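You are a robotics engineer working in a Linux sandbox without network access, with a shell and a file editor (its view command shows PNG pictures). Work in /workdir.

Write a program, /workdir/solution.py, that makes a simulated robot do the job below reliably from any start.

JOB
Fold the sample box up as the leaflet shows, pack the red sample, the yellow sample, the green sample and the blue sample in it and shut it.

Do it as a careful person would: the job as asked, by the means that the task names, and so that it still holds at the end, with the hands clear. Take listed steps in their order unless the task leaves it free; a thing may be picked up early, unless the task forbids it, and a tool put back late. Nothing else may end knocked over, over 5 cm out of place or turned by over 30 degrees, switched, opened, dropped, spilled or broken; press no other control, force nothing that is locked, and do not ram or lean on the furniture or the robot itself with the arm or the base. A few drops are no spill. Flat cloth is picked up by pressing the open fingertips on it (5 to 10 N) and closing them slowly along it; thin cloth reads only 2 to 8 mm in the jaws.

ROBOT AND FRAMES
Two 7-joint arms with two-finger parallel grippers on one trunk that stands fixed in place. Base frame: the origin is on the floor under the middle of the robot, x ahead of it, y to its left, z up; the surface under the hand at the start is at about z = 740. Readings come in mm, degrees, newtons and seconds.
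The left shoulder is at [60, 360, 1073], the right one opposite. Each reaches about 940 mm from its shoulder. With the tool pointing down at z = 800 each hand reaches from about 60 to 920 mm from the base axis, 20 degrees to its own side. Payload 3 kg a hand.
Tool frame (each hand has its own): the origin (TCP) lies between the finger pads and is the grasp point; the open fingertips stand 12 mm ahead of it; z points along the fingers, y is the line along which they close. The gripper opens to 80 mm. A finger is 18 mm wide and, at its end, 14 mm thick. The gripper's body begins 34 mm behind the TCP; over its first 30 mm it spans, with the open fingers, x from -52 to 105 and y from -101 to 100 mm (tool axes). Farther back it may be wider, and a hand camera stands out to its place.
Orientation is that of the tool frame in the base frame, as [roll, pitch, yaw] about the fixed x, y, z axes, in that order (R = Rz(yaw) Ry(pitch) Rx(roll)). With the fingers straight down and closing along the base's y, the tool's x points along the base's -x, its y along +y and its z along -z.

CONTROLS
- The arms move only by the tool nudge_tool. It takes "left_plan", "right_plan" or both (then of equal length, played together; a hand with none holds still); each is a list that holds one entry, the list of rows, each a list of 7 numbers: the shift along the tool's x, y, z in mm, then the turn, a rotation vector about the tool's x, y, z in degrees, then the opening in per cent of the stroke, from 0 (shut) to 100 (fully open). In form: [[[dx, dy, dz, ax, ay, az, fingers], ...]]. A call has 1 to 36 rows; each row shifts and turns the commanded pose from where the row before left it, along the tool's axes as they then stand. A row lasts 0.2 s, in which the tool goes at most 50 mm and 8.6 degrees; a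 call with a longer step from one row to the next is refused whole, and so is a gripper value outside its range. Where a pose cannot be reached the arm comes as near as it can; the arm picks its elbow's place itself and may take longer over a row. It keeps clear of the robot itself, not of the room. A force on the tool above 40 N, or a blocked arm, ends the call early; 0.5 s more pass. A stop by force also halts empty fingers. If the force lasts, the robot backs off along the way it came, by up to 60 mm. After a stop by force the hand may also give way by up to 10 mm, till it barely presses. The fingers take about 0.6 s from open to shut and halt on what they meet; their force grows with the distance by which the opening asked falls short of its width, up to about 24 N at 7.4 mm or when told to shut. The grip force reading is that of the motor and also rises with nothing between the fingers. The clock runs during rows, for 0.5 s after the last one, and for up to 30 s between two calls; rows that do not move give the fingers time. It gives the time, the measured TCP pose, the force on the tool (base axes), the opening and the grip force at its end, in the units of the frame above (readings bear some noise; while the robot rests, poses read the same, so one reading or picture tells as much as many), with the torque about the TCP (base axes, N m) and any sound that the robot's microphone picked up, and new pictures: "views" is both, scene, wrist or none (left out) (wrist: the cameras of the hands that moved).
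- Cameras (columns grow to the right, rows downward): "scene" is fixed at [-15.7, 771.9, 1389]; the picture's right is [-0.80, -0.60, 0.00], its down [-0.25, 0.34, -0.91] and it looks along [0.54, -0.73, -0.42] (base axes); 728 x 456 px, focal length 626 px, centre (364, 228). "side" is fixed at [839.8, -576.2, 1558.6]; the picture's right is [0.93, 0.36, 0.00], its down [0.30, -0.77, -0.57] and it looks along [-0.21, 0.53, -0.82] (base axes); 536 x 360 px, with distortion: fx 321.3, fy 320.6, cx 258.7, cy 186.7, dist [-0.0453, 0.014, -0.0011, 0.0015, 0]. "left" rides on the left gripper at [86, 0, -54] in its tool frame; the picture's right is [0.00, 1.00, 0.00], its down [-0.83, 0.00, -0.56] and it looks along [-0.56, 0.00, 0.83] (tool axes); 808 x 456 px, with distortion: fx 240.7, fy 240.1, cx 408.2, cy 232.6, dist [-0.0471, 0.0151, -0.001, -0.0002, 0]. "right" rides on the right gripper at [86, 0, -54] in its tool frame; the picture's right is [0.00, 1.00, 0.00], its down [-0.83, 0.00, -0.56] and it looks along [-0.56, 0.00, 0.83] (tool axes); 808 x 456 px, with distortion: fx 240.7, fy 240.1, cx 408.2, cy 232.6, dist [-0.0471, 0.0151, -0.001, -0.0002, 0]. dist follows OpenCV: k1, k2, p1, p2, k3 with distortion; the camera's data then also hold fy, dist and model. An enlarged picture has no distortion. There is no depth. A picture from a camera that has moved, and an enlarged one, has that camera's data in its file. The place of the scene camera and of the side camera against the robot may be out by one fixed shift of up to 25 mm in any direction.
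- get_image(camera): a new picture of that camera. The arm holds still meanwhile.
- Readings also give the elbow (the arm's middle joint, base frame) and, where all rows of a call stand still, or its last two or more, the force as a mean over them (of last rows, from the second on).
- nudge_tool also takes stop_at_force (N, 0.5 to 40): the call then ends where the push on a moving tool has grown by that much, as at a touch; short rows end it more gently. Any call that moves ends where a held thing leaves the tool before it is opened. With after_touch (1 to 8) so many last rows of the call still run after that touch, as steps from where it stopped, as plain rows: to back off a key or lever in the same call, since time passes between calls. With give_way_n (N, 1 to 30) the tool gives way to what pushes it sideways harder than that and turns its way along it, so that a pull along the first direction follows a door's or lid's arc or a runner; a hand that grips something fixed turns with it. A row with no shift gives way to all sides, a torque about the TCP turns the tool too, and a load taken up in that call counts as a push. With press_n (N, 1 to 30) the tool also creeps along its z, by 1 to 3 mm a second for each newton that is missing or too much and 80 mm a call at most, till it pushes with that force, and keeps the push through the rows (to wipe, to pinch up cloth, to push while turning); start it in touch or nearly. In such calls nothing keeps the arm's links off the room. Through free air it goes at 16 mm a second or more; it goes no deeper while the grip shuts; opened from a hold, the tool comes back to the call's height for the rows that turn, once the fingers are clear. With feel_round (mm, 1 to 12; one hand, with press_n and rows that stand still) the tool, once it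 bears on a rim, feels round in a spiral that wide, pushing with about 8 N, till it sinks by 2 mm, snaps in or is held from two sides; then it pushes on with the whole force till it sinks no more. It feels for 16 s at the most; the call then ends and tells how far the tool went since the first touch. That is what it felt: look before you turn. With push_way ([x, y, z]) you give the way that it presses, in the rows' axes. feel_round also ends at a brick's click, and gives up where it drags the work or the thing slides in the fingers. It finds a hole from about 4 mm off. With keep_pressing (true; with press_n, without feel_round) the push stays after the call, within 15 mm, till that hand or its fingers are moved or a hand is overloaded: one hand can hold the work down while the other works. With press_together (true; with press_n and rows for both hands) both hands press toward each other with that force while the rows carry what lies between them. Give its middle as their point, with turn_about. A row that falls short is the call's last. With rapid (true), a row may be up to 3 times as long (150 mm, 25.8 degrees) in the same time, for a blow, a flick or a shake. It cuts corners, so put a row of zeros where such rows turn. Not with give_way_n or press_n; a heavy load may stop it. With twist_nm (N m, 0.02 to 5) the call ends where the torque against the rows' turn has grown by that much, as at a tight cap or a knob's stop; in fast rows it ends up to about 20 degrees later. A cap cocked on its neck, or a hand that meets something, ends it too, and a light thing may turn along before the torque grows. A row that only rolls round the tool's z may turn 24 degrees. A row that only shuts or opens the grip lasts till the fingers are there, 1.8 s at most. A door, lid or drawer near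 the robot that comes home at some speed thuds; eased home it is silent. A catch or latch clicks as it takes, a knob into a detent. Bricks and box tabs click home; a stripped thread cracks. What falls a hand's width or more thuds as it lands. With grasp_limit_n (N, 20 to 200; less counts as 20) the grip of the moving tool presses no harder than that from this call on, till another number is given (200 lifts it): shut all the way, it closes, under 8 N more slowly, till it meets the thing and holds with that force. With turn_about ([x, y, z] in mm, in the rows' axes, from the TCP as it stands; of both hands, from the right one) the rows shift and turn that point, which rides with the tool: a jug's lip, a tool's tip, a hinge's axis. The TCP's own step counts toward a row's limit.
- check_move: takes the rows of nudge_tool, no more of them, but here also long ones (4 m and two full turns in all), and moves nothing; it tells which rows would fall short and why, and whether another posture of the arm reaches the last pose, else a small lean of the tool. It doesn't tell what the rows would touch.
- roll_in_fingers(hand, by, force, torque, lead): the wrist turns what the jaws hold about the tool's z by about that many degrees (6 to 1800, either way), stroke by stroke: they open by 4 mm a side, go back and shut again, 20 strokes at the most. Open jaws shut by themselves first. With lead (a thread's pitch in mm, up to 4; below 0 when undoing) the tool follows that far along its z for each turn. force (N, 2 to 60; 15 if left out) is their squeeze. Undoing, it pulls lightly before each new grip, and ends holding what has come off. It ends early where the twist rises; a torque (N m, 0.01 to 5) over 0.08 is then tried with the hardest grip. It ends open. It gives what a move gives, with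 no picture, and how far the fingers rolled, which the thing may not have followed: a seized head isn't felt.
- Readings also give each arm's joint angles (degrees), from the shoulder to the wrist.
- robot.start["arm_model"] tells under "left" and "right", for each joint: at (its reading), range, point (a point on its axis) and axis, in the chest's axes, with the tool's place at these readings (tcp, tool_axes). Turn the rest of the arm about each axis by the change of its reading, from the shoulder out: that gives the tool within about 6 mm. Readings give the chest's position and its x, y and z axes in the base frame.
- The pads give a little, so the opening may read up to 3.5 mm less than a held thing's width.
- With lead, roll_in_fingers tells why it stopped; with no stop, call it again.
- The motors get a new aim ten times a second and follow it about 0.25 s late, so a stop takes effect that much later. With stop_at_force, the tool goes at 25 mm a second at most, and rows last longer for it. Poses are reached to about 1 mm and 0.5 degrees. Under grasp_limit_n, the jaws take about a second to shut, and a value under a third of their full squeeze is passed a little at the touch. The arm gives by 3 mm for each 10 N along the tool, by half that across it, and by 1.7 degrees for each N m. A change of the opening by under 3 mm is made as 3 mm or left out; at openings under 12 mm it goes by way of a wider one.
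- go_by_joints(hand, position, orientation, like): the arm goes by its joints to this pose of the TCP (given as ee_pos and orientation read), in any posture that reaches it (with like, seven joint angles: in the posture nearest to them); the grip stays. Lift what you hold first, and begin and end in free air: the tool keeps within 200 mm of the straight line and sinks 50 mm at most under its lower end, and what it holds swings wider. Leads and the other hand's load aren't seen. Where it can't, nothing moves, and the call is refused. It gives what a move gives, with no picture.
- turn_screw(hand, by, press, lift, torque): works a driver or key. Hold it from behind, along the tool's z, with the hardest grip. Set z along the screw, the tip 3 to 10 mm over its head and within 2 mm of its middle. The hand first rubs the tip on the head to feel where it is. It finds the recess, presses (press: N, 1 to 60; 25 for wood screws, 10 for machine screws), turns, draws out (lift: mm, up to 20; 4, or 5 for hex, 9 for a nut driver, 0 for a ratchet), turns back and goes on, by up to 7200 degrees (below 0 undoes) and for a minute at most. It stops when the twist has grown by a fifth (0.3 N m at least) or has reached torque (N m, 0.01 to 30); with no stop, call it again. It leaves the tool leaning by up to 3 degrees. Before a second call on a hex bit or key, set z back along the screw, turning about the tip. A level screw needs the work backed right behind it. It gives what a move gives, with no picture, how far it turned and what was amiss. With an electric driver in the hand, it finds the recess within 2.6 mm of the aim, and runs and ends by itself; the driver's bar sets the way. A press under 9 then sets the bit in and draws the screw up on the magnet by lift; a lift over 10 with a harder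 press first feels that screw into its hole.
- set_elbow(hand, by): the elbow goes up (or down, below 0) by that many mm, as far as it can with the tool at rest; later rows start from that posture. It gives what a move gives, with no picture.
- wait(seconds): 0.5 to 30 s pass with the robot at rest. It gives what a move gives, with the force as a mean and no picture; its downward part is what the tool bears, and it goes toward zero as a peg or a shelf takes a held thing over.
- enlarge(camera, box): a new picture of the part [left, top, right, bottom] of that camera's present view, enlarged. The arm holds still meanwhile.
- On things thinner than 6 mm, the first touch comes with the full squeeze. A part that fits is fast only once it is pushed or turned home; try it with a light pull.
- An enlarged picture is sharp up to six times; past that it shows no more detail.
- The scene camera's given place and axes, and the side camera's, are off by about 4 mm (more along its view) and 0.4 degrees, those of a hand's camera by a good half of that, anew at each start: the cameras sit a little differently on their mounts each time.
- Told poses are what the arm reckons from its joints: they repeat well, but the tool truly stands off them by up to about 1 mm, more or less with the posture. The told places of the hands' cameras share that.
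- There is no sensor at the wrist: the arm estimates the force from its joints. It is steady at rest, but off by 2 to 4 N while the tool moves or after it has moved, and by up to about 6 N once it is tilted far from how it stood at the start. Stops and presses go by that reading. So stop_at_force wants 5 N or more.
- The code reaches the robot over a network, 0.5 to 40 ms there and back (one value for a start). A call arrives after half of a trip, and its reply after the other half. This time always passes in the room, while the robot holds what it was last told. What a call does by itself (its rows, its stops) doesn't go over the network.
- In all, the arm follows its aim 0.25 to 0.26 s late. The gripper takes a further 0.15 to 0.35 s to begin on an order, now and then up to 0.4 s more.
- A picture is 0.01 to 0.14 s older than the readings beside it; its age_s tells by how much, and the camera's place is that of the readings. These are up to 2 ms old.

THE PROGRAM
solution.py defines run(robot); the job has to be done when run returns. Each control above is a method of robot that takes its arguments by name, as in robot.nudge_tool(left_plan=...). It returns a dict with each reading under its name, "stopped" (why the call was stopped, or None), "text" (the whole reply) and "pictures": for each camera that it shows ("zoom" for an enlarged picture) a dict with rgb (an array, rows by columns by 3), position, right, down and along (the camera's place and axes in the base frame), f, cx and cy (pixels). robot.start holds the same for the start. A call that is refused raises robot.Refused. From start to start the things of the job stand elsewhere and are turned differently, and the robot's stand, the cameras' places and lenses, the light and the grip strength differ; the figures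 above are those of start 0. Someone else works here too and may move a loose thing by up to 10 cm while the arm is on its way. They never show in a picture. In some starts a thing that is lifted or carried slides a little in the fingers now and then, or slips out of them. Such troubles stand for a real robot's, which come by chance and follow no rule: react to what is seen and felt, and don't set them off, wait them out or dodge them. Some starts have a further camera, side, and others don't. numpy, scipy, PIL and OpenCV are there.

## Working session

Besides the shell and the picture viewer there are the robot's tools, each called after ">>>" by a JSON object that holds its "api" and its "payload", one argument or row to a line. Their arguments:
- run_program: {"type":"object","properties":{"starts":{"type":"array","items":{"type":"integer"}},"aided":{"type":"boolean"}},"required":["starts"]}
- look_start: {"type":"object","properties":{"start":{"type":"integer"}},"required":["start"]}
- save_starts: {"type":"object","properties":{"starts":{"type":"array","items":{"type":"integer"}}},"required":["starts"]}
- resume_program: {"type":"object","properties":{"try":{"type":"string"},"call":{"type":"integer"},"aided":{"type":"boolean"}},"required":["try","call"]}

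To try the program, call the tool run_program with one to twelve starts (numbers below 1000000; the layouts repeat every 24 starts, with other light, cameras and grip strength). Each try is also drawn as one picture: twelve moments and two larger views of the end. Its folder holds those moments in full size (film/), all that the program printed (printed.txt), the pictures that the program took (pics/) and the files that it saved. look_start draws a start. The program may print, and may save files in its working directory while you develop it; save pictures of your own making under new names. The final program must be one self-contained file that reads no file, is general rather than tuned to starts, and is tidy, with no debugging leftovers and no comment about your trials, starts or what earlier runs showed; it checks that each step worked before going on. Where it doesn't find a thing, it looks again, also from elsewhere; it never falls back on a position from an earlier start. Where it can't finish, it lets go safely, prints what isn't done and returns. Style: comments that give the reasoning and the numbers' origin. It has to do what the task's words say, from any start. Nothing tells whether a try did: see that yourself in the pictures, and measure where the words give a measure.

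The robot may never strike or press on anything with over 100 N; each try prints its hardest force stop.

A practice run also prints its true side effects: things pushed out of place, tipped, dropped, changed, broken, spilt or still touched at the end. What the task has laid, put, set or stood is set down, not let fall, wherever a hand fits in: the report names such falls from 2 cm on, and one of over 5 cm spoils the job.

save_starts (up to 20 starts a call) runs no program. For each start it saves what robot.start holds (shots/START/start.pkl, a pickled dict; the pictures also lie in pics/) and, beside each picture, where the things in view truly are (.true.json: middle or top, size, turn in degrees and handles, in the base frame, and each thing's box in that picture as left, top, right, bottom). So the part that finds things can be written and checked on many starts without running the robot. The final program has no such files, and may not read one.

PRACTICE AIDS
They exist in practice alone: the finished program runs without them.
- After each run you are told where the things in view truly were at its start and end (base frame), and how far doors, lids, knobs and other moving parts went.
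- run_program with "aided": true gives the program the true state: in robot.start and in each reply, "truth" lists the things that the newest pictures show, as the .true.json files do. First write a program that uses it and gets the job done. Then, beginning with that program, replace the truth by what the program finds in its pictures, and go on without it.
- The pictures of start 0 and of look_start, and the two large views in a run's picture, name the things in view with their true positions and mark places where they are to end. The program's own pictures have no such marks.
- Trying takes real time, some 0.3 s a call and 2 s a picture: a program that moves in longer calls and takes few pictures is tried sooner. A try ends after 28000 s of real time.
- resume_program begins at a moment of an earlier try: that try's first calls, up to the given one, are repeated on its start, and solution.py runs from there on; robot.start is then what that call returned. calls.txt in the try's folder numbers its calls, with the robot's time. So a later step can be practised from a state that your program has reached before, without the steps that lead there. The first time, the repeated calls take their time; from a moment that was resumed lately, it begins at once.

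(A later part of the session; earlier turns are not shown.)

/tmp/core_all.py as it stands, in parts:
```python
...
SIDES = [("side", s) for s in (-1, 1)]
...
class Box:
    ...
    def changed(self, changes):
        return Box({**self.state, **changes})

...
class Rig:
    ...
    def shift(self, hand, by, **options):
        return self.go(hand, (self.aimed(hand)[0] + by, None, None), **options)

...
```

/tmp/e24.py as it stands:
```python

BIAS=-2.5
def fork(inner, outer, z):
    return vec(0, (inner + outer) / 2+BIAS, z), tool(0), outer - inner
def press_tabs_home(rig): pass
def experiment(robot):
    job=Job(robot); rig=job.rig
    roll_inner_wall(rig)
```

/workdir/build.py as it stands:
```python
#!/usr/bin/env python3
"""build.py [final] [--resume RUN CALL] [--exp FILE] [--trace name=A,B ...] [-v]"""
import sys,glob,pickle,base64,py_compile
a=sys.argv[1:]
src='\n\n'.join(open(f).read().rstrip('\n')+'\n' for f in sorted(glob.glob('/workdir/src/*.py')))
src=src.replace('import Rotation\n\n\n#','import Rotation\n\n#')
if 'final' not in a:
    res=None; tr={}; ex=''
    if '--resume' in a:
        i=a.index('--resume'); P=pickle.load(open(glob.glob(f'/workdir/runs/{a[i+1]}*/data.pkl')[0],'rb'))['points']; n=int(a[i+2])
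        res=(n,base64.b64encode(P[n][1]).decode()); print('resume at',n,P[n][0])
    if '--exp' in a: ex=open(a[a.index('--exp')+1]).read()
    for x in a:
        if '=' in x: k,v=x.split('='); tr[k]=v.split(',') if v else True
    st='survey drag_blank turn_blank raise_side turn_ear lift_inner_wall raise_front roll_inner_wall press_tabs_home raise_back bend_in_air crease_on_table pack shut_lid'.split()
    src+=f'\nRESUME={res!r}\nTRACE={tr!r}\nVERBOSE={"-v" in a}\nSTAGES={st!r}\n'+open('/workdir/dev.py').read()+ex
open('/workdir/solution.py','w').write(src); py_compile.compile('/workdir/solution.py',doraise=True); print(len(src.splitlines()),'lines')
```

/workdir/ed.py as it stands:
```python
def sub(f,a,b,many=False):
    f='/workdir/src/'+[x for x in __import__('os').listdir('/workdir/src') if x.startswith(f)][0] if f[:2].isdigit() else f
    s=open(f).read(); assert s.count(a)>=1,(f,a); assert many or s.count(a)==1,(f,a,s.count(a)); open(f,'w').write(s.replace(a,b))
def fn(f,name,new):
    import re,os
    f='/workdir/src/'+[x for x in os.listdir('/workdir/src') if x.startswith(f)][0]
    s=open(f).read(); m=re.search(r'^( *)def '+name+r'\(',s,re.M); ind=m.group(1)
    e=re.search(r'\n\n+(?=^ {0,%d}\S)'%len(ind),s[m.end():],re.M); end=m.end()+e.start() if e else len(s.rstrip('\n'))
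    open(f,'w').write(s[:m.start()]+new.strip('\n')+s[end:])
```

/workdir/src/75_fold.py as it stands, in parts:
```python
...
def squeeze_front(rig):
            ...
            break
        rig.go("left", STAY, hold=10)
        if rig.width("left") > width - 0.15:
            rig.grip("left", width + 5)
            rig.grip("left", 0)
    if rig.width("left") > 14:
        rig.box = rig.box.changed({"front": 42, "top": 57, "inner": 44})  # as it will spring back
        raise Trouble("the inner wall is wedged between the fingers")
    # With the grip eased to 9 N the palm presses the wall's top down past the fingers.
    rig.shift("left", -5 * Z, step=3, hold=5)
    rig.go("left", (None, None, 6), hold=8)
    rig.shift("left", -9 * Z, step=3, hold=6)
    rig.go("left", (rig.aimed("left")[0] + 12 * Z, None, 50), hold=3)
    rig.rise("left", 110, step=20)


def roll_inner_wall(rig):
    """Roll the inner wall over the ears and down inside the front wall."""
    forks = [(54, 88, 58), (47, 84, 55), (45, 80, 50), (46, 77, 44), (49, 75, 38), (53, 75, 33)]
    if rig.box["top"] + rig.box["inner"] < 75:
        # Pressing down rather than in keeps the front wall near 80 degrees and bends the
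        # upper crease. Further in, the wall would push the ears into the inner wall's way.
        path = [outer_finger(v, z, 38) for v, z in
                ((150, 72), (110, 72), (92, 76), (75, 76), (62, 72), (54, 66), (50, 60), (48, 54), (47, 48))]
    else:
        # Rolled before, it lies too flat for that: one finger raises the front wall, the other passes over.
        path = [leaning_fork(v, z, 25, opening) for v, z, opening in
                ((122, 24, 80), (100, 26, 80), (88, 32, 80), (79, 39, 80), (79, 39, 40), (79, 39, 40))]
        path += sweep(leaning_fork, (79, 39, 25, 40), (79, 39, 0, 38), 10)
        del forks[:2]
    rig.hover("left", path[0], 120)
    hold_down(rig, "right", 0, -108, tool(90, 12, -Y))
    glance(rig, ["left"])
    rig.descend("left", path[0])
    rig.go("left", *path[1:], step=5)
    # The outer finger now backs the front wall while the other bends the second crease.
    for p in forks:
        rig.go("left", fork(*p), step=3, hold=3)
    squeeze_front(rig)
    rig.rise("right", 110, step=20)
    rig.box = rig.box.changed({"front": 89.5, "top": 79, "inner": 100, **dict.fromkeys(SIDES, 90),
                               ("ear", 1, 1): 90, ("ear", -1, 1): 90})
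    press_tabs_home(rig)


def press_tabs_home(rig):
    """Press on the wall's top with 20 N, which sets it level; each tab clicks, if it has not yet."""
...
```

```bash
cd /workdir; grep -v '^\s*$' $(ls -d runs/09*_start142 | tail -1)/printed.txt | cut -c1-150 | tail -n +13; sed -i 's/^BIAS=2.5/BIAS=-2.5/' /tmp/e24.py; ./build.py --exp /tmp/e24.py --resume 091_start142 280 roll_inner_wall=FW,WT,IW
```

```text
  #294 l(1,65,53) F(-2,2,7) w34 FW91 WT98 IW10 |606,-154,0 y1 t0
  #295 l(1,64,49) F(-0,2,11) w30 FW91 WT99 IW19 |606,-154,0 y1 t0
  #296 l(1,63,42) F(1,-4,8) w26 FW91 WT99 IW39 |606,-154,0 y1 t0
  #297 l(1,64,37) F(1,-4,7) w23 FW90 WT98 IW52 |606,-153,0 y1 t0
  #298 l(0,64,33) F(-0,-3,6) w26 FW90 WT98 IW54 |606,-153,0 y1 t0
  #299 l(1,63,27) F(0,-3,5) w26 FW90 WT98 IW56 |606,-153,0 y1 t0
  #300 l(0,62,24) F(1,-4,6) w26 FW90 WT98 IW57 |606,-153,0 y1 t0
  #301 l(0,61,22) F(-0,-5,8) w26 FW90 WT98 IW57 |606,-153,0 y1 t0
  #302 l(0,64,21) F(0,-7,7) w21 FW88 WT88 IW74 |606,-153,0 y1 t0
  #303 l(0,68,21) F(0,-6,6) w12 FW90 WT70 IW106 |606,-153,0 y1 t0
  #304 r(1,-104,17) F(-2,0,3) w80 FW90 WT70 IW106 |606,-152,1 y1 t0
  #305 l(0,72,19) F(-1,-3,3) w9 FW90 WT71 IW109 |606,-150,1 y1 t0
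  #306 l(0,73,19) F(-0,-2,4) w9 FW90 WT71 IW109 |606,-150,1 y1 t0
  #307 l(1,73,19) F(-3,-1,12) w9 FW90 WT72 IW109 |606,-150,1 y1 t0
  #308 l(1,73,19) F(-1,-1,-1) w9 FW90 WT72 IW108 |606,-150,1 y1 t0
  #309 TXT ['heard: click, click', 'stopped in row 3 (left hand): the force on the tool passed its limit at 40 N (the readings are from after the stop
  #309 l(2,72,15) F(-1,-0,-0) w10 FW90 WT81 IW100 |607,-150,1 y1 t0
 line 2417, in w
    try: return f(*a,**k)
                ~^^^^^^^^
  File "solution.py", line 2027, in roll_inner_wall
    squeeze_front(rig)
    ~~~~~~~~~~~~~^^^^^
  File "solution.py", line 2000, in squeeze_front
    rig.shift("left", -9 * Z, step=3, hold=6)
    ~~~~~~~~~^^^^^^^^^^^^^^^^^^^^^^^^^^^^^^^^
  File "solution.py", line 1011, in shift
    return self.go(hand, (self.aimed(hand)[0] + by, None, None), **options)
           ~~~~~~~^^^^^^^^^^^^^^^^^^^^^^^^^^^^^^^^^^^^^^^^^^^^^^^^^^^^^^^^^
  File "solution.py", line 1008, in go
    return self.go_both({hand: waypoints}, **options)
           ~~~~~~~~~~~~^^^^^^^^^^^^^^^^^^^^^^^^^^^^^^
  File "solution.py", line 975, in go_both
    raise Trouble(stopped)
<run_path>.Trouble: stopped in row 3 (left hand): the force on the tool passed its limit at 40 N (the readings are from after the stop); the commanded
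END 309 FS90 NFE90 FFE90 NBE91 FBE90 FW90 WT81 IW100 |607,-150,1 y1 t0 real=82
resume at 280 roll_inner_wall
2486 lines
```

>>> {"api": "resume_program", "payload": {
  "try": "091_start142",
  "call": 280,
  "aided": true
}}

```text
start 142: the program ran to its end; ended at 643 s after 34 calls; force stops 0; side effects: none; picture: runs/097_start142/film.png
truly, at the start (base frame, mm): sample box middle [701.0, -83.0, 741.0], turned -178.0 degrees; red sample middle [676.0, 169.0, 755.0], turned -54.0 degrees; sample box inside top [701.0, -84.0, 743.0], turned -178.0 degrees; yellow sample middle [572.0, 238.0, 755.0], turned 141.0 degrees; green sample middle [559.0, 108.0, 755.0], turned 69.0 degrees; blue sample middle [786.0, 134.0, 755.0], turned 18.0 degrees; piston needle middle [397.0, 310.0, 772.0], turned 90.0 degrees; piston needle middle [397.0, 360.0, 772.0], turned 90.0 degrees; piston needle middle [397.0, 410.0, 772.0], turned 90.0 degrees; valve spring middle [349.0, 310.0, 760.0], turned 90.0 degrees; valve spring middle [349.0, 360.0, 760.0], turned 90.0 degrees; needle stand middle [373.0, 360.0, 757.0], turned -90.0 degrees; valve spring middle [349.0, 410.0, 760.0], turned 90.0 degrees; sample box right back ear middle [590.0, -180.0, 741.0], turned to 0.0 degrees (shut 90.0, open 0.0); blue bonnet middle [413.0, 490.0, 770.0], turned 90.0 degrees; sample box right lid wing middle [603.0, -272.0, 741.0], turned to 0.0 degrees (shut 90.0, open 0.0)
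truly, at the end (base frame, mm): sample box middle [607.0, -164.0, 742.0], turned -179.0 degrees; red sample middle [676.0, 169.0, 755.0], turned -54.0 degrees; sample box inside top [607.0, -166.0, 743.0], turned -179.0 degrees; yellow sample middle [572.0, 238.0, 755.0], turned 141.0 degrees; green sample middle [559.0, 108.0, 755.0], turned 69.0 degrees; blue sample middle [786.0, 134.0, 755.0], turned 18.0 degrees; sample box wall top middle [605.0, -95.0, 787.0], turned to 81.1 degrees (shut 90.0, open 0.0); sample box inner wall middle [606.0, -99.0, 765.0], turned to 97.8 degrees (shut 90.0, open 0.0); sample box front wall middle [605.0, -92.0, 764.0], turned to 89.4 degrees (shut 90.0, open 0.0); sample box left front ear middle [668.0, -94.0, 764.0], turned to 89.6 degrees (shut 90.0, open 0.0); sample box right front ear middle [543.0, -97.0, 764.0], turned to 89.6 degrees (shut 90.0, open 0.0); sample box back wall middle [609.0, -258.0, 742.0], turned to -0.0 degrees (shut 90.0, open 0.0); sample box right back ear middle [542.0, -233.0, 764.0], turned to 90.6 degrees (shut 90.0, open 0.0); sample box left back ear middle [675.0, -231.0, 764.0], turned to 89.9 degrees (shut 90.0, open 0.0); sample box left side middle [699.0, -162.0, 764.0], turned to 89.8 degrees (shut 90.0, open 0.0); sample box right side middle [516.0, -166.0, 764.0], turned to 90.0 degrees (shut 90.0, open 0.0)
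truly, parts that move: sample box right back ear turns from 90 (shut) to 0 (open) degrees: 0 at the start, 0 to 91 on the way, 90.6 at the end; sample box right lid wing turns from 90 (shut) to 0 (open) degrees: 0 at the start, 0 to 0 on the way, 0 at the end; sample box right side turns from 90 (shut) to 0 (open) degrees: 84.3 at the start, 84.3 to 90 on the way, 90 at the end; sample box left back ear turns from 90 (shut) to 0 (open) degrees: 90.3 at the start, 89.9 to 90.3 on the way, 89.9 at the end; sample box back wall turns from 90 (shut) to 0 (open) degrees: -0 at the start, -0.7 to -0 on the way, -0 at the end; sample box right front ear turns from 90 (shut) to 0 (open) degrees: 82.4 at the start, 82.4 to 96.8 on the way, 89.6 at the end; sample box left side turns from 90 (shut) to 0 (open) degrees: 82.6 at the start, 82.6 to 90.1 on the way, 89.8 at the end; sample box inner wall turns from 90 (shut) to 0 (open) degrees: 1.5 at the start, 1.4 to 108.9 on the way, 97.8 at the end
```

```bash
cd /workdir; grep -v '^\s*$' $(ls -d runs/09*_start142 | tail -1)/printed.txt | cut -c1-150 | tail -n +13
```

```text
  #294 l(0,60,54) F(2,1,4) w34 FW90 WT94 IW10 |606,-154,0 y1 t0
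  #295 l(0,58,49) F(1,2,6) w31 FW90 WT98 IW14 |606,-154,0 y1 t0
  #296 l(0,59,46) F(-1,4,12) w28 FW91 WT98 IW23 |606,-154,0 y1 t0
  #297 TXT ['stopped in row 5 (left hand): the held thing left the tool; the commanded pose is now the measured one']
  #297 l(1,61,38) F(-1,0,1) w23 FW90 WT97 IW48 |606,-155,1 y1 t0
  #298 l(1,61,37) F(-1,1,8) w23 FW90 WT98 IW50 |606,-155,0 y1 t0
  #299 l(1,59,32) F(1,-1,4) w25 FW90 WT97 IW52 |607,-156,0 y1 t0
  #300 l(1,58,26) F(-2,-2,4) w28 FW90 WT97 IW52 |607,-155,0 y1 t0
  #301 l(1,59,22) F(-1,-2,4) w27 FW90 WT97 IW57 |607,-155,0 y1 t0
  #302 TXT ['stopped in row 4 (left hand): the held thing left the tool; the commanded pose is now the measured one']
  #302 l(1,59,19) F(-2,-1,2) w26 FW90 WT98 IW59 |607,-155,0 y1 t0
  #303 l(1,59,19) F(-0,-0,4) w26 FW90 WT97 IW59 |607,-155,0 y1 t0
  #304 l(1,61,19) F(-1,-2,3) w20 FW89 WT82 IW82 |606,-156,0 y1 t0
  #305 l(1,65,19) F(-1,0,5) w15 FW90 WT72 IW100 |606,-155,0 y1 t0
  #306 r(2,-105,17) F(-2,-1,1) w80 FW90 WT71 IW101 |606,-155,0 y1 t0
  #307 l(0,67,19) F(-0,-4,4) w9 FW90 WT71 IW109 |606,-156,1 y1 t0
  #308 l(0,67,19) F(-1,-4,4) w9 FW90 WT71 IW109 |606,-156,1 y1 t0
  #309 l(0,67,19) F(-3,-1,13) w9 FW90 WT72 IW108 |606,-156,1 y1 t0
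  #310 l(0,67,19) F(-1,-2,-0) w9 FW90 WT73 IW108 |606,-156,1 y1 t0
  #311 TXT ['heard: click, click']
  #311 l(2,66,15) F(-6,3,20) w10 FW90 WT81 IW99 |607,-157,1 y1 t0
  #312 l(-0,68,15) F(1,1,-1) w50 FW89 WT81 IW98 |607,-164,0 y1 t0
  #313 l(0,68,110) F(-0,-1,-2) w50 FW89 WT81 IW98 |607,-164,0 y1 t0
  #314 r(1,-104,119) F(1,-1,1) w80 FW89 WT81 IW98 |607,-164,1 y1 t0
END 314 NS90 FS90 NFE90 FFE90 NBE91 FBE90 FW89 WT81 IW98 |607,-164,1 y1 t0 real=107
```

```bash
cd /workdir; python3 - <<'EOF'
from ed import *
sub('75','''    rig.box = rig.box.changed({"front": 89.5, "top": 79, "inner": 100, **dict.fromkeys(SIDES, 90),
                               ("ear", 1, 1): 90, ("ear", -1, 1): 90})
    press_tabs_home(rig)''','''    press_tabs_home(rig)''')
sub('75','''    # With the grip eased to 9 N''','''    rig.box = rig.box.changed({"front": 89.5, "top": 79, "inner": 100, **dict.fromkeys(SIDES, 90),
                               ("ear", 1, 1): 90, ("ear", -1, 1): 90})
    # With the grip eased to 9 N''')
sub('75','rig.shift("left", -9 * Z, step=3, hold=6)','rig.shift("left", -9 * Z, step=1.5, hold=4)')
EOF
./build.py; cp -r src /tmp/src_ctx15_b
```

```text
2478 lines
```

>>> {"api": "run_program", "payload": {
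  "starts": [144,146,148,149,150,152,154,156,157,160,163,164],
  "aided": true
}}

```text
start 144: the program ran to its end; ended at 1377 s after 630 calls; force stops 0; side effects: none; picture: runs/098_start144/film.png
truly, at the start (base frame, mm): sample box middle [660.0, -166.0, 741.0], turned 176.0 degrees; red sample middle [561.0, 61.0, 755.0], turned 115.0 degrees; sample box inside top [660.0, -167.0, 743.0], turned 176.0 degrees; yellow sample middle [805.0, 85.0, 755.0], turned 39.0 degrees; green sample middle [733.0, 71.0, 755.0], turned -105.0 degrees; blue sample middle [659.0, 139.0, 755.0], turned -146.0 degrees; leaflet middle [737.0, 410.0, 873.0], turned -90.0 degrees; sample box right side middle [546.0, -158.0, 741.0], turned to 0.0 degrees (shut 90.0, open 0.0); sample box right back ear middle [540.0, -251.0, 741.0], turned to 0.0 degrees (shut 90.0, open 0.0); sample box right front ear middle [553.0, -61.0, 741.0], turned to -0.0 degrees (shut 90.0, open 0.0); piston needle middle [397.0, 260.0, 772.0], turned 90.0 degrees; piston needle middle [397.0, 310.0, 772.0], turned 90.0 degrees; sample box right lid wing middle [543.0, -344.0, 741.0], turned to 0.0 degrees (shut 90.0, open 0.0); sample box back wall middle [653.0, -260.0, 741.0], turned to -0.0 degrees (shut 90.0, open 0.0); piston needle middle [397.0, 210.0, 772.0], turned 90.0 degrees; blue bonnet middle [413.0, 390.0, 770.0], turned 90.0 degrees
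truly, at the end (base frame, mm): sample box middle [599.0, -187.0, 741.0], turned -180.0 degrees; red sample middle [638.0, -210.0, 758.0], turned 180.0 degrees; sample box inside top [599.0, -188.0, 743.0], turned -180.0 degrees; yellow sample middle [637.0, -164.0, 758.0], turned 0.0 degrees; green sample middle [563.0, -211.0, 758.0], turned -180.0 degrees; blue sample middle [563.0, -165.0, 758.0], turned -180.0 degrees; sample box lid middle [599.0, -194.0, 784.0], turned to 94.4 degrees (shut 90.0, open 0.0); sample box back wall middle [600.0, -259.0, 764.0], turned to 87.4 degrees (shut 90.0, open 0.0); sample box right back ear middle [534.0, -255.0, 764.0], turned to 89.5 degrees (shut 90.0, open 0.0); sample box right lid wing middle [514.0, -192.0, 767.0], turned to 96.1 degrees (shut 90.0, open 0.0); sample box wall top middle [599.0, -118.0, 787.0], turned to 87.3 degrees (shut 90.0, open 0.0); sample box right side middle [508.0, -187.0, 764.0], turned to 90.5 degrees (shut 90.0, open 0.0); sample box left back ear middle [666.0, -255.0, 764.0], turned to 89.8 degrees (shut 90.0, open 0.0); sample box left lid wing middle [685.0, -191.0, 767.0], turned to 95.1 degrees (shut 90.0, open 0.0); sample box lid flap middle [599.0, -127.0, 764.0], turned to 85.3 degrees (shut 90.0, open 0.0); sample box inner wall middle [599.0, -122.0, 765.0], turned to 91.8 degrees (shut 90.0, open 0.0)
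truly, parts that move: sample box right side turns from 90 (shut) to 0 (open) degrees: 0 at the start, -0.2 to 156.2 on the way, 90.5 at the end; sample box right back ear turns from 90 (shut) to 0 (open) degrees: 0 at the start, -63.8 to 164.6 on the way, 89.5 at the end; sample box right front ear turns from 90 (shut) to 0 (open) degrees: -0 at the start, -63.8 to 151.2 on the way, 89.6 at the end; sample box right lid wing turns from 90 (shut) to 0 (open) degrees: 0 at the start, 0 to 161.7 on the way, 96.1 at the end; sample box back wall turns from 90 (shut) to 0 (open) degrees: -0 at the start, -0.1 to 90.6 on the way, 87.4 at the end; sample box lid turns from 90 (shut) to 0 (open) degrees: 0 at the start, -2.6 to 94.4 on the way, 94.4 at the end; sample box lid flap turns from 90 (shut) to 0 (open) degrees: 0 at the start, 0 to 128 on the way, 85.3 at the end; sample box left back ear turns from 90 (shut) to 0 (open) degrees: 0 at the start, -39.3 to 169.6 on the way, 89.8 at the end

start 146: the program ran to its end; ended at 1566 s after 757 calls; force stops 0; side effects: none; picture: runs/098_start146/film.png
truly, at the start (base frame, mm): sample box middle [629.0, -302.0, 741.0], turned -164.0 degrees; red sample middle [556.0, 10.0, 755.0], turned -87.0 degrees; sample box inside top [630.0, -304.0, 743.0], turned -164.0 degrees; yellow sample middle [594.0, -89.0, 755.0], turned 4.0 degrees; green sample middle [769.0, -119.0, 755.0], turned 101.0 degrees; blue sample middle [848.0, -84.0, 755.0], turned 35.0 degrees; sample box right side middle [520.0, -334.0, 741.0], turned to 0.0 degrees (shut 90.0, open 0.0); sample box right back ear middle [546.0, -424.0, 741.0], turned to 0.0 degrees (shut 90.0, open 0.0); sample box right front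 ear middle [493.0, -241.0, 741.0], turned to -0.0 degrees (shut 90.0, open 0.0); piston needle middle [397.0, 110.0, 772.0], turned 90.0 degrees; piston needle middle [397.0, 160.0, 772.0], turned 90.0 degrees; piston needle middle [397.0, 210.0, 772.0], turned 90.0 degrees; sample box back wall middle [656.0, -393.0, 741.0], turned to -0.0 degrees (shut 90.0, open 0.0); sample box right lid wing middle [581.0, -510.0, 741.0], turned to 0.0 degrees (shut 90.0, open 0.0); sample box front wall middle [603.0, -211.0, 741.0], turned to -0.0 degrees (shut 90.0, open 0.0); blue bonnet middle [413.0, 290.0, 770.0], turned 90.0 degrees
truly, at the end (base frame, mm): sample box middle [599.0, -229.0, 741.0], turned -180.0 degrees; red sample middle [641.0, -255.0, 758.0], turned -180.0 degrees; sample box inside top [599.0, -231.0, 743.0], turned -180.0 degrees; yellow sample middle [634.0, -210.0, 758.0], turned 0.0 degrees; green sample middle [562.0, -255.0, 758.0], turned 180.0 degrees; blue sample middle [558.0, -209.0, 758.0], turned 0.0 degrees; sample box lid middle [599.0, -236.0, 783.0], turned to 95.1 degrees (shut 90.0, open 0.0); sample box back wall middle [599.0, -302.0, 764.0], turned to 87.5 degrees (shut 90.0, open 0.0); sample box right back ear middle [534.0, -298.0, 763.0], turned to 89.4 degrees (shut 90.0, open 0.0); sample box wall top middle [599.0, -161.0, 787.0], turned to 86.7 degrees (shut 90.0, open 0.0); sample box right lid wing middle [514.0, -234.0, 766.0], turned to 95.3 degrees (shut 90.0, open 0.0); sample box left back ear middle [665.0, -297.0, 764.0], turned to 90.7 degrees (shut 90.0, open 0.0); sample box right side middle [508.0, -229.0, 764.0], turned to 90.9 degrees (shut 90.0, open 0.0); sample box left lid wing middle [685.0,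 -234.0, 766.0], turned to 94.7 degrees (shut 90.0, open 0.0); sample box inner wall middle [599.0, -165.0, 765.0], turned to 92.4 degrees (shut 90.0, open 0.0); sample box lid flap middle [599.0, -169.0, 762.0], turned to 84.5 degrees (shut 90.0, open 0.0)
truly, parts that move: sample box right side turns from 90 (shut) to 0 (open) degrees: 0 at the start, -1.7 to 156.3 on the way, 90.9 at the end; sample box right back ear turns from 90 (shut) to 0 (open) degrees: 0 at the start, -64.2 to 163.5 on the way, 89.4 at the end; sample box right front ear turns from 90 (shut) to 0 (open) degrees: -0 at the start, -64.2 to 149.5 on the way, 89.6 at the end; sample box back wall turns from 90 (shut) to 0 (open) degrees: -0 at the start, -0.1 to 90.6 on the way, 87.5 at the end; sample box right lid wing turns from 90 (shut) to 0 (open) degrees: 0 at the start, 0 to 160.5 on the way, 95.3 at the end; sample box front wall turns from 90 (shut) to 0 (open) degrees: -0 at the start, -0 to 90.9 on the way, 89.4 at the end; sample box wall top turns from 90 (shut) to 0 (open) degrees: -0 at the start, -0 to 99 on the way, 86.7 at the end; sample box inner wall turns from 90 (shut) to 0 (open) degrees: 0 at the start, -0.8 to 108.7 on the way, 92.4 at the end

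start 148: the program ran to its end; ended at 1517 s after 716 calls; force stops 0; side effects: none; picture: runs/098_start148/film.png
truly, at the start (base frame, mm): sample box middle [725.0, -116.0, 741.0], turned -167.0 degrees; red sample middle [603.0, 107.0, 755.0], turned -53.0 degrees; sample box inside top [725.0, -117.0, 743.0], turned -167.0 degrees; yellow sample middle [762.0, 137.0, 755.0], turned -68.0 degrees; green sample middle [630.0, 211.0, 755.0], turned 126.0 degrees; blue sample middle [922.0, 167.0, 755.0], turned -140.0 degrees; sample box right back ear middle [636.0, -233.0, 741.0], turned to 0.0 degrees (shut 90.0, open 0.0); sample box right side middle [614.0, -142.0, 741.0], turned to 0.0 degrees (shut 90.0, open 0.0); sample box back wall middle [747.0, -207.0, 741.0], turned to -0.0 degrees (shut 90.0, open 0.0); sample box right lid wing middle [667.0, -321.0, 741.0], turned to 0.0 degrees (shut 90.0, open 0.0); piston needle middle [447.0, 310.0, 772.0], turned 90.0 degrees; sample box lid middle [767.0, -294.0, 741.0], turned to -0.0 degrees (shut 90.0, open 0.0); sample box right front ear middle [592.0, -48.0, 741.0], turned to -0.0 degrees (shut 90.0, open 0.0); piston needle middle [447.0, 360.0, 772.0], turned 90.0 degrees; sample box front wall middle [703.0, -24.0, 741.0], turned to -0.0 degrees (shut 90.0, open 0.0); sample box wall top middle [697.0, 1.0, 741.0], turned to -0.0 degrees (shut 90.0, open 0.0)
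truly, at the end (base frame, mm): sample box middle [621.0, -151.0, 741.0], turned 180.0 degrees; red sample middle [658.0, -177.0, 758.0], turned -1.0 degrees; sample box inside top [621.0, -153.0, 743.0], turned 180.0 degrees; yellow sample middle [659.0, -131.0, 758.0], turned 0.0 degrees; green sample middle [583.0, -179.0, 758.0], turned -179.0 degrees; blue sample middle [581.0, -131.0, 758.0], turned -180.0 degrees; sample box lid middle [621.0, -159.0, 785.0], turned to 93.6 degrees (shut 90.0, open 0.0); sample box back wall middle [621.0, -224.0, 764.0], turned to 87.3 degrees (shut 90.0, open 0.0); sample box right back ear middle [555.0, -219.0, 764.0], turned to 90.0 degrees (shut 90.0, open 0.0); sample box right lid wing middle [535.0, -156.0, 768.0], turned to 95.3 degrees (shut 90.0, open 0.0); sample box wall top middle [621.0, -83.0, 787.0], turned to 86.8 degrees (shut 90.0, open 0.0); sample box right side middle [529.0, -151.0, 764.0], turned to 90.1 degrees (shut 90.0, open 0.0); sample box left back ear middle [687.0, -220.0, 764.0], turned to 90.0 degrees (shut 90.0, open 0.0); sample box left lid wing middle [707.0, -156.0, 768.0], turned to 94.4 degrees (shut 90.0, open 0.0); sample box lid flap middle [621.0, -91.0, 766.0], turned to 86.0 degrees (shut 90.0, open 0.0); sample box inner wall middle [621.0, -87.0, 765.0], turned to 92.2 degrees (shut 90.0, open 0.0)
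truly, parts that move: sample box right back ear turns from 90 (shut) to 0 (open) degrees: 0 at the start, -65.9 to 166.9 on the way, 90 at the end; sample box right side turns from 90 (shut) to 0 (open) degrees: 0 at the start, -0.1 to 156.8 on the way, 90.1 at the end; sample box back wall turns from 90 (shut) to 0 (open) degrees: -0 at the start, -0.1 to 90.6 on the way, 87.3 at the end; sample box right lid wing turns from 90 (shut) to 0 (open) degrees: 0 at the start, 0 to 160.4 on the way, 95.3 at the end; sample box lid turns from 90 (shut) to 0 (open) degrees: -0 at the start, -3 to 93.6 on the way, 93.6 at the end; sample box right front ear turns from 90 (shut) to 0 (open) degrees: -0 at the start, -66 to 149.9 on the way, 89.6 at the end; sample box front wall turns from 90 (shut) to 0 (open) degrees: -0 at the start, -0 to 90.8 on the way, 89.3 at the end; sample box wall top turns from 90 (shut) to 0 (open) degrees: -0 at the start, -0.1 to 98.2 on the way, 86.8 at the end

start 149: the program ran to its end; ended at 1531 s after 744 calls; force stops 0; side effects: none; picture: runs/098_start149/film.png
truly, at the start (base frame, mm): sample box middle [679.0, -192.0, 741.0], turned -170.0 degrees; red sample middle [829.0, -5.0, 755.0], turned -24.0 degrees; sample box inside top [679.0, -193.0, 743.0], turned -170.0 degrees; yellow sample middle [731.0, 60.0, 755.0], turned 165.0 degrees; green sample middle [731.0, 161.0, 755.0], turned -9.0 degrees; blue sample middle [842.0, 92.0, 755.0], turned -96.0 degrees; piston needle middle [447.0, 260.0, 772.0], turned 90.0 degrees; piston needle middle [447.0, 310.0, 772.0], turned 90.0 degrees; valve spring middle [399.0, 260.0, 760.0], turned 90.0 degrees; piston needle middle [447.0, 360.0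, 772.0], turned 90.0 degrees; needle stand middle [423.0, 310.0, 757.0], turned -90.0 degrees; valve spring middle [399.0, 310.0, 760.0], turned 90.0 degrees; sample box right back ear middle [583.0, -304.0, 741.0], turned to 0.0 degrees (shut 90.0, open 0.0); sample box right lid wing middle [609.0, -393.0, 741.0], turned to 0.0 degrees (shut 90.0, open 0.0); sample box back wall middle [695.0, -285.0, 741.0], turned to -0.0 degrees (shut 90.0, open 0.0); sample box right side middle [567.0, -211.0, 741.0], turned to 0.0 degrees (shut 90.0, open 0.0)
truly, at the end (base frame, mm): sample box middle [620.0, -177.0, 741.0], turned 180.0 degrees; red sample middle [655.0, -202.0, 758.0], turned 0.0 degrees; sample box inside top [620.0, -179.0, 743.0], turned 180.0 degrees; yellow sample middle [655.0, -154.0, 758.0], turned 180.0 degrees; green sample middle [583.0, -199.0, 758.0], turned 180.0 degrees; blue sample middle [580.0, -155.0, 758.0], turned 0.0 degrees; sample box lid middle [620.0, -184.0, 784.0], turned to 94.9 degrees (shut 90.0, open 0.0); sample box back wall middle [620.0, -250.0, 764.0], turned to 87.4 degrees (shut 90.0, open 0.0); sample box right back ear middle [554.0, -245.0, 764.0], turned to 89.4 degrees (shut 90.0, open 0.0); sample box right lid wing middle [534.0, -182.0, 767.0], turned to 94.5 degrees (shut 90.0, open 0.0); sample box wall top middle [620.0, -108.0, 787.0], turned to 85.6 degrees (shut 90.0, open 0.0); sample box left back ear middle [686.0, -246.0, 764.0], turned to 89.4 degrees (shut 90.0, open 0.0); sample box right side middle [528.0, -177.0, 764.0], turned to 90.0 degrees (shut 90.0, open 0.0); sample box left lid wing middle [705.0, -182.0, 767.0], turned to 95.3 degrees (shut 90.0, open 0.0); sample box lid flap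 middle [620.0, -117.0, 763.0], turned to 84.7 degrees (shut 90.0, open 0.0); sample box inner wall middle [620.0, -112.0, 765.0], turned to 93.4 degrees (shut 90.0, open 0.0)
truly, parts that move: sample box right back ear turns from 90 (shut) to 0 (open) degrees: 0 at the start, -52.4 to 165 on the way, 89.4 at the end; sample box right lid wing turns from 90 (shut) to 0 (open) degrees: 0 at the start, 0 to 159.2 on the way, 94.5 at the end; sample box back wall turns from 90 (shut) to 0 (open) degrees: -0 at the start, -1.3 to 90.6 on the way, 87.4 at the end; sample box right side turns from 90 (shut) to 0 (open) degrees: 0 at the start, -0.7 to 152.8 on the way, 90 at the end; sample box lid turns from 90 (shut) to 0 (open) degrees: -0 at the start, -1.9 to 94.9 on the way, 94.9 at the end; sample box right front ear turns from 90 (shut) to 0 (open) degrees: -0 at the start, -52.5 to 153.3 on the way, 89.6 at the end; sample box left back ear turns from 90 (shut) to 0 (open) degrees: 0 at the start, -29.7 to 168.1 on the way, 89.4 at the end; sample box left side turns from 90 (shut) to 0 (open) degrees: 0 at the start, 0 to 147.1 on the way, 89.7 at the end

start 150: the program ran to its end; ended at 1511 s after 720 calls; force stops 0; side effects: none; picture: runs/098_start150/film.png
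truly, at the start (base frame, mm): sample box middle [663.0, -309.0, 741.0], turned 165.0 degrees; red sample middle [542.0, 30.0, 755.0], turned -165.0 degrees; sample box inside top [663.0, -310.0, 743.0], turned 165.0 degrees; yellow sample middle [631.0, 20.0, 755.0], turned -38.0 degrees; green sample middle [535.0, -83.0, 755.0], turned -81.0 degrees; blue sample middle [639.0, -72.0, 755.0], turned 135.0 degrees; piston needle middle [397.0, 110.0, 772.0], turned 90.0 degrees; piston needle middle [397.0, 160.0, 772.0], turned 90.0 degrees; valve spring middle [349.0, 110.0, 760.0], turned 90.0 degrees; sample box right lid wing middle [515.0, -462.0, 741.0], turned to 0.0 degrees (shut 90.0, open 0.0); sample box right back ear middle [529.0, -370.0, 741.0], turned to 0.0 degrees (shut 90.0, open 0.0); piston needle middle [397.0, 210.0, 772.0], turned 90.0 degrees; sample box lid middle [616.0, -486.0, 741.0], turned to -0.0 degrees (shut 90.0, open 0.0); valve spring middle [349.0, 160.0, 760.0], turned 90.0 degrees; sample box back wall middle [639.0, -400.0, 741.0], turned to -0.0 degrees (shut 90.0, open 0.0); needle stand middle [373.0, 160.0, 757.0], turned -90.0 degrees
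truly, at the end (base frame, mm): sample box middle [599.0, -228.0, 741.0], turned -179.0 degrees; red sample middle [637.0, -252.0, 758.0], turned 180.0 degrees; sample box inside top [599.0, -230.0, 743.0], turned -179.0 degrees; yellow sample middle [640.0, -207.0, 758.0], turned -179.0 degrees; green sample middle [562.0, -253.0, 758.0], turned 1.0 degrees; blue sample middle [557.0, -207.0, 758.0], turned -179.0 degrees; sample box lid middle [599.0, -235.0, 784.0], turned to 94.4 degrees (shut 90.0, open 0.0); sample box back wall middle [600.0, -301.0, 764.0], turned to 87.4 degrees (shut 90.0, open 0.0); sample box right back ear middle [534.0, -297.0, 764.0], turned to 89.7 degrees (shut 90.0, open 0.0); sample box right lid wing middle [514.0, -234.0, 767.0], turned to 94.8 degrees (shut 90.0, open 0.0); sample box wall top middle [598.0, -160.0, 787.0], turned to 86.1 degrees (shut 90.0, open 0.0); sample box right side middle [508.0, -229.0, 764.0], turned to 90.2 degrees (shut 90.0, open 0.0); sample box left back ear middle [666.0, -296.0, 764.0], turned to 89.8 degrees (shut 90.0, open 0.0); sample box left lid wing middle [685.0, -232.0, 767.0], turned to 95.6 degrees (shut 90.0, open 0.0); sample box lid flap middle [598.0, -168.0, 764.0], turned to 85.3 degrees (shut 90.0, open 0.0); sample box inner wall middle [598.0, -163.0, 765.0], turned to 92.9 degrees (shut 90.0, open 0.0)
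truly, parts that move: sample box right lid wing turns from 90 (shut) to 0 (open) degrees: 0 at the start, 0 to 159.8 on the way, 94.8 at the end; sample box right back ear turns from 90 (shut) to 0 (open) degrees: 0 at the start, -58.4 to 164.9 on the way, 89.7 at the end; sample box lid turns from 90 (shut) to 0 (open) degrees: -0 at the start, -2.9 to 94.4 on the way, 94.4 at the end; sample box back wall turns from 90 (shut) to 0 (open) degrees: -0 at the start, -0.3 to 90.6 on the way, 87.4 at the end; sample box right side turns from 90 (shut) to 0 (open) degrees: 0 at the start, -0.2 to 154.5 on the way, 90.2 at the end; sample box right front ear turns from 90 (shut) to 0 (open) degrees: -0 at the start, -58.5 to 150.8 on the way, 89.6 at the end; sample box front wall turns from 90 (shut) to 0 (open) degrees: -0 at the start, -0 to 90.9 on the way, 89.4 at the end; sample box left back ear turns from 90 (shut) to 0 (open) degrees: 0 at the start, -35.2 to 170.4 on the way, 89.8 at the end

start 152: the program ran to its end; ended at 1494 s after 696 calls; force stops 0; side effects: none; picture: runs/098_start152/film.png
truly, at the start (base frame, mm): sample box middle [650.0, -245.0, 741.0], turned -169.0 degrees; red sample middle [660.0, 96.0, 755.0], turned 15.0 degrees; sample box inside top [650.0, -247.0, 743.0], turned -169.0 degrees; yellow sample middle [591.0, -15.0, 755.0], turned -133.0 degrees; green sample middle [753.0, -15.0, 755.0], turned -131.0 degrees; blue sample middle [871.0, 40.0, 755.0], turned 45.0 degrees; sample box back wall middle [667.0, -338.0, 741.0], turned to -0.0 degrees (shut 90.0, open 0.0); sample box right side middle [538.0, -266.0, 741.0], turned to 0.0 degrees (shut 90.0, open 0.0); sample box right back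 ear middle [555.0, -358.0, 741.0], turned to 0.0 degrees (shut 90.0, open 0.0); sample box front wall middle [633.0, -153.0, 741.0], turned to -0.0 degrees (shut 90.0, open 0.0); sample box lid middle [683.0, -425.0, 741.0], turned to -0.0 degrees (shut 90.0, open 0.0); sample box left side middle [762.0, -224.0, 741.0], turned to 0.0 degrees (shut 90.0, open 0.0); sample box left back ear middle [779.0, -317.0, 741.0], turned to 0.0 degrees (shut 90.0, open 0.0); sample box right front ear middle [520.0, -171.0, 741.0], turned to -0.0 degrees (shut 90.0, open 0.0); sample box right lid wing middle [582.0, -447.0, 741.0], turned to 0.0 degrees (shut 90.0, open 0.0); sample box wall top middle [628.0, -127.0, 741.0], turned to -0.0 degrees (shut 90.0, open 0.0)
truly, at the end (base frame, mm): sample box middle [602.0, -199.0, 741.0], turned 180.0 degrees; red sample middle [644.0, -223.0, 758.0], turned 0.0 degrees; sample box inside top [602.0, -200.0, 743.0], turned 180.0 degrees; yellow sample middle [642.0, -176.0, 758.0], turned 180.0 degrees; green sample middle [567.0, -223.0, 758.0], turned 180.0 degrees; blue sample middle [565.0, -175.0, 758.0], turned 0.0 degrees; sample box lid middle [602.0, -206.0, 783.0], turned to 95.3 degrees (shut 90.0, open 0.0); sample box back wall middle [602.0, -271.0, 764.0], turned to 87.5 degrees (shut 90.0, open 0.0); sample box right back ear middle [536.0, -267.0, 764.0], turned to 90.3 degrees (shut 90.0, open 0.0); sample box wall top middle [602.0, -130.0, 787.0], turned to 86.4 degrees (shut 90.0, open 0.0); sample box right lid wing middle [516.0, -204.0, 766.0], turned to 94.2 degrees (shut 90.0, open 0.0); sample box right side middle [510.0, -199.0, 764.0], turned to 90.2 degrees (shut 90.0, open 0.0); sample box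 left back ear middle [668.0, -267.0, 764.0], turned to 90.2 degrees (shut 90.0, open 0.0); sample box left lid wing middle [687.0, -204.0, 766.0], turned to 95.5 degrees (shut 90.0, open 0.0); sample box inner wall middle [602.0, -134.0, 765.0], turned to 92.6 degrees (shut 90.0, open 0.0); sample box lid flap middle [602.0, -138.0, 762.0], turned to 84.3 degrees (shut 90.0, open 0.0)
truly, parts that move: sample box back wall turns from 90 (shut) to 0 (open) degrees: -0 at the start, -1.3 to 90.6 on the way, 87.5 at the end; sample box right side turns from 90 (shut) to 0 (open) degrees: 0 at the start, -0.1 to 151.8 on the way, 90.2 at the end; sample box right back ear turns from 90 (shut) to 0 (open) degrees: 0 at the start, -48.6 to 167 on the way, 90.3 at the end; sample box front wall turns from 90 (shut) to 0 (open) degrees: -0 at the start, -0 to 90.6 on the way, 89.4 at the end; sample box lid turns from 90 (shut) to 0 (open) degrees: -0 at the start, -4.2 to 95.3 on the way, 95.3 at the end; sample box left side turns from 90 (shut) to 0 (open) degrees: 0 at the start, 0 to 154.2 on the way, 90.4 at the end; sample box left back ear turns from 90 (shut) to 0 (open) degrees: 0 at the start, -56.6 to 166.2 on the way, 90.2 at the end; sample box right front ear turns from 90 (shut) to 0 (open) degrees: -0 at the start, -48.6 to 154.2 on the way, 89.6 at the end

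start 154: the program ran to its end; ended at 1462 s after 690 calls; force stops 0; side effects: none; picture: runs/098_start154/film.png
truly, at the start (base frame, mm): sample box middle [651.0, -215.0, 741.0], turned 176.0 degrees; red sample middle [590.0, 57.0, 755.0], turned -100.0 degrees; sample box inside top [651.0, -217.0, 743.0], turned 176.0 degrees; yellow sample middle [539.0, -41.0, 755.0], turned -81.0 degrees; green sample middle [696.0, 89.0, 755.0], turned 166.0 degrees; blue sample middle [703.0, 21.0, 755.0], turned -24.0 degrees; piston needle middle [397.0, 160.0, 772.0], turned 90.0 degrees; piston needle middle [397.0, 210.0, 772.0], turned 90.0 degrees; sample box right back ear middle [532.0, -301.0, 741.0], turned to 0.0 degrees (shut 90.0, open 0.0); sample box right lid wing middle [535.0, -394.0, 741.0], turned to 0.0 degrees (shut 90.0, open 0.0); piston needle middle [397.0, 260.0, 772.0], turned 90.0 degrees; sample box back wall middle [645.0, -309.0, 741.0], turned to -0.0 degrees (shut 90.0, open 0.0); sample box lid middle [639.0, -398.0, 741.0], turned to -0.0 degrees (shut 90.0, open 0.0); sample box right side middle [537.0, -208.0, 741.0], turned to 0.0 degrees (shut 90.0, open 0.0); valve spring middle [349.0, 160.0, 760.0], turned 90.0 degrees; needle stand middle [373.0, 210.0, 757.0], turned -90.0 degrees
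truly, at the end (base frame, mm): sample box middle [600.0, -209.0, 741.0], turned -179.0 degrees; red sample middle [637.0, -234.0, 758.0], turned 0.0 degrees; sample box inside top [600.0, -211.0, 743.0], turned -179.0 degrees; yellow sample middle [640.0, -187.0, 758.0], turned -179.0 degrees; green sample middle [563.0, -235.0, 758.0], turned -179.0 degrees; blue sample middle [560.0, -189.0, 758.0], turned 1.0 degrees; sample box lid middle [600.0, -216.0, 783.0], turned to 95.2 degrees (shut 90.0, open 0.0); sample box back wall middle [601.0, -282.0, 764.0], turned to 87.7 degrees (shut 90.0, open 0.0); sample box right back ear middle [535.0, -278.0, 764.0], turned to 90.4 degrees (shut 90.0, open 0.0); sample box right lid wing middle [515.0, -215.0, 766.0], turned to 95.3 degrees (shut 90.0, open 0.0); sample box wall top middle [600.0, -141.0, 787.0], turned to 85.8 degrees (shut 90.0, open 0.0); sample box right side middle [509.0, -210.0, 764.0], turned to 90.1 degrees (shut 90.0, open 0.0); sample box left back ear middle [667.0, -276.0, 764.0], turned to 92.1 degrees (shut 90.0, open 0.0); sample box left lid wing middle [685.0, -213.0, 766.0], turned to 96.2 degrees (shut 90.0, open 0.0); sample box inner wall middle [600.0, -145.0, 765.0], turned to 93.2 degrees (shut 90.0, open 0.0); sample box lid flap middle [600.0, -149.0, 762.0], turned to 84.5 degrees (shut 90.0, open 0.0)
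truly, parts that move: sample box right back ear turns from 90 (shut) to 0 (open) degrees: 0 at the start, -52.4 to 166 on the way, 90.4 at the end; sample box right lid wing turns from 90 (shut) to 0 (open) degrees: 0 at the start, 0 to 160.4 on the way, 95.3 at the end; sample box back wall turns from 90 (shut) to 0 (open) degrees: -0 at the start, -0.1 to 90.6 on the way, 87.7 at the end; sample box lid turns from 90 (shut) to 0 (open) degrees: -0 at the start, -1.2 to 95.2 on the way, 95.2 at the end; sample box right side turns from 90 (shut) to 0 (open) degrees: 0 at the start, -0.1 to 152.8 on the way, 90.1 at the end; sample box left back ear turns from 90 (shut) to 0 (open) degrees: 0 at the start, -37 to 169.5 on the way, 92.1 at the end; sample box left side turns from 90 (shut) to 0 (open) degrees: 0 at the start, 0 to 148.9 on the way, 89.8 at the end; sample box front wall turns from 90 (shut) to 0 (open) degrees: -0 at the start, -0 to 90.7 on the way, 89.4 at the end

start 156: the program ran to its end; ended at 1591 s after 744 calls; force stops 1, the hardest at 51 N; side effects: none; picture: runs/098_start156/film.png
truly, at the start (base frame, mm): sample box middle [664.0, -276.0, 741.0], turned 178.0 degrees; red sample middle [569.0, -59.0, 755.0], turned 75.0 degrees; sample box inside top [664.0, -277.0, 743.0], turned 178.0 degrees; yellow sample middle [895.0, -137.0, 755.0], turned -149.0 degrees; green sample middle [636.0, -44.0, 755.0], turned -105.0 degrees; blue sample middle [739.0, -36.0, 755.0], turned 98.0 degrees; leaflet middle [737.0, 310.0, 873.0], turned -90.0 degrees; piston needle middle [397.0, 160.0, 772.0], turned 90.0 degrees; piston needle middle [397.0, 210.0, 772.0], turned 90.0 degrees; piston needle middle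 [397.0, 110.0, 772.0], turned 90.0 degrees; sample box right side middle [550.0, -272.0, 741.0], turned to 0.0 degrees (shut 90.0, open 0.0); sample box right front ear middle [554.0, -175.0, 741.0], turned to -0.0 degrees (shut 90.0, open 0.0); blue bonnet middle [413.0, 290.0, 770.0], turned 90.0 degrees; sample box right back ear middle [547.0, -365.0, 741.0], turned to 0.0 degrees (shut 90.0, open 0.0); needle stand middle [373.0, 160.0, 757.0], turned -90.0 degrees; valve spring middle [349.0, 160.0, 760.0], turned 90.0 degrees
truly, at the end (base frame, mm): sample box middle [602.0, -228.0, 741.0], turned -179.0 degrees; red sample middle [639.0, -250.0, 758.0], turned 0.0 degrees; sample box inside top [602.0, -230.0, 743.0], turned -179.0 degrees; yellow sample middle [636.0, -205.0, 758.0], turned -179.0 degrees; green sample middle [564.0, -252.0, 758.0], turned -180.0 degrees; blue sample middle [560.0, -206.0, 758.0], turned -179.0 degrees; sample box lid middle [602.0, -235.0, 784.0], turned to 94.6 degrees (shut 90.0, open 0.0); sample box back wall middle [603.0, -301.0, 764.0], turned to 87.4 degrees (shut 90.0, open 0.0); sample box right back ear middle [537.0, -298.0, 764.0], turned to 89.4 degrees (shut 90.0, open 0.0); sample box right lid wing middle [516.0, -234.0, 767.0], turned to 95.5 degrees (shut 90.0, open 0.0); sample box wall top middle [601.0, -160.0, 787.0], turned to 84.7 degrees (shut 90.0, open 0.0); sample box right side middle [510.0, -229.0, 764.0], turned to 90.4 degrees (shut 90.0, open 0.0); sample box left back ear middle [669.0, -296.0, 764.0], turned to 89.4 degrees (shut 90.0, open 0.0); sample box left lid wing middle [687.0, -232.0, 767.0], turned to 96.3 degrees (shut 90.0, open 0.0); sample box lid flap middle [601.0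, -168.0, 764.0], turned to 85.1 degrees (shut 90.0, open 0.0); sample box inner wall middle [601.0, -163.0, 765.0], turned to 94.3 degrees (shut 90.0, open 0.0)
truly, parts that move: sample box right side turns from 90 (shut) to 0 (open) degrees: 0 at the start, -0.2 to 157.4 on the way, 90.4 at the end; sample box right front ear turns from 90 (shut) to 0 (open) degrees: -0 at the start, -68 to 151.3 on the way, 89.6 at the end; sample box right back ear turns from 90 (shut) to 0 (open) degrees: 0 at the start, -68 to 165.2 on the way, 89.4 at the end; sample box back wall turns from 90 (shut) to 0 (open) degrees: -0 at the start, -0.1 to 90.6 on the way, 87.4 at the end; sample box right lid wing turns from 90 (shut) to 0 (open) degrees: 0 at the start, 0 to 160.8 on the way, 95.5 at the end; sample box lid turns from 90 (shut) to 0 (open) degrees: 0 at the start, -5.7 to 94.6 on the way, 94.6 at the end; sample box left back ear turns from 90 (shut) to 0 (open) degrees: 0 at the start, -32.1 to 168.4 on the way, 89.4 at the end; sample box left side turns from 90 (shut) to 0 (open) degrees: 0 at the start, 0 to 147.7 on the way, 89 at the end

start 157: the program ran to its end; ended at 1491 s after 724 calls; force stops 0; side effects: none; picture: runs/098_start157/film.png
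truly, at the start (base frame, mm): sample box middle [686.0, -272.0, 741.0], turned 169.0 degrees; red sample middle [631.0, -23.0, 755.0], turned -105.0 degrees; sample box inside top [686.0, -274.0, 743.0], turned 169.0 degrees; yellow sample middle [768.0, -55.0, 755.0], turned 66.0 degrees; green sample middle [836.0, -105.0, 755.0], turned 109.0 degrees; blue sample middle [709.0, 37.0, 755.0], turned -125.0 degrees; leaflet middle [787.0, 310.0, 873.0], turned -90.0 degrees; sample box right side middle [574.0, -250.0, 741.0], turned to 0.0 degrees (shut 90.0, open 0.0); sample box right back ear middle [557.0, -342.0, 741.0], turned to 0.0 degrees (shut 90.0, open 0.0); sample box right front ear middle [592.0, -155.0, 741.0], turned to -0.0 degrees (shut 90.0, open 0.0); sample box right lid wing middle [549.0, -435.0, 741.0], turned to 0.0 degrees (shut 90.0, open 0.0); sample box back wall middle [668.0, -364.0, 741.0], turned to -0.0 degrees (shut 90.0, open 0.0); piston needle middle [447.0, 160.0, 772.0], turned 90.0 degrees; piston needle middle [447.0, 110.0, 772.0], turned 90.0 degrees; piston needle middle [447.0, 210.0, 772.0], turned 90.0 degrees; blue bonnet middle [463.0, 290.0, 770.0], turned 90.0 degrees
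truly, at the end (base frame, mm): sample box middle [620.0, -231.0, 741.0], turned -180.0 degrees; red sample middle [658.0, -253.0, 758.0], turned 180.0 degrees; sample box inside top [620.0, -233.0, 743.0], turned -180.0 degrees; yellow sample middle [661.0, -207.0, 758.0], turned 180.0 degrees; green sample middle [583.0, -254.0, 758.0], turned 0.0 degrees; blue sample middle [582.0, -209.0, 758.0], turned 180.0 degrees; sample box lid middle [620.0, -238.0, 785.0], turned to 94.0 degrees (shut 90.0, open 0.0); sample box back wall middle [620.0, -304.0, 764.0], turned to 87.4 degrees (shut 90.0, open 0.0); sample box right back ear middle [554.0, -299.0, 764.0], turned to 90.9 degrees (shut 90.0, open 0.0); sample box right lid wing middle [534.0, -236.0, 768.0], turned to 94.9 degrees (shut 90.0, open 0.0); sample box wall top middle [620.0, -163.0, 787.0], turned to 87.0 degrees (shut 90.0, open 0.0); sample box right side middle [528.0, -231.0, 764.0], turned to 90.2 degrees (shut 90.0, open 0.0); sample box left back ear middle [686.0, -299.0, 764.0], turned to 90.7 degrees (shut 90.0, open 0.0); sample box lid flap middle [620.0, -171.0, 765.0], turned to 85.7 degrees (shut 90.0, open 0.0); sample box left lid wing middle [705.0, -236.0, 768.0], turned to 95.2 degrees (shut 90.0, open 0.0); piston needle middle [447.0, 110.0, 772.0], turned 90.0 degrees
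truly, parts that move: sample box right side turns from 90 (shut) to 0 (open) degrees: 0 at the start, -0.8 to 155.9 on the way, 90.2 at the end; sample box right back ear turns from 90 (shut) to 0 (open) degrees: 0 at the start, -62.8 to 168.6 on the way, 90.9 at the end; sample box right front ear turns from 90 (shut) to 0 (open) degrees: -0 at the start, -62.8 to 150.6 on the way, 89.6 at the end; sample box right lid wing turns from 90 (shut) to 0 (open) degrees: 0 at the start, 0 to 159.9 on the way, 94.9 at the end; sample box back wall turns from 90 (shut) to 0 (open) degrees: -0 at the start, -0.9 to 90.6 on the way, 87.4 at the end; sample box lid turns from 90 (shut) to 0 (open) degrees: -0 at the start, -3.6 to 94 on the way, 94 at the end; sample box left back ear turns from 90 (shut) to 0 (open) degrees: 0 at the start, -29.5 to 169.7 on the way, 90.7 at the end; sample box left side turns from 90 (shut) to 0 (open) degrees: 0 at the start, 0 to 147 on the way, 89.7 at the end

start 160: the program ran to its end; ended at 1533 s after 718 calls; force stops 0; side effects: none; picture: runs/098_start160/film.png
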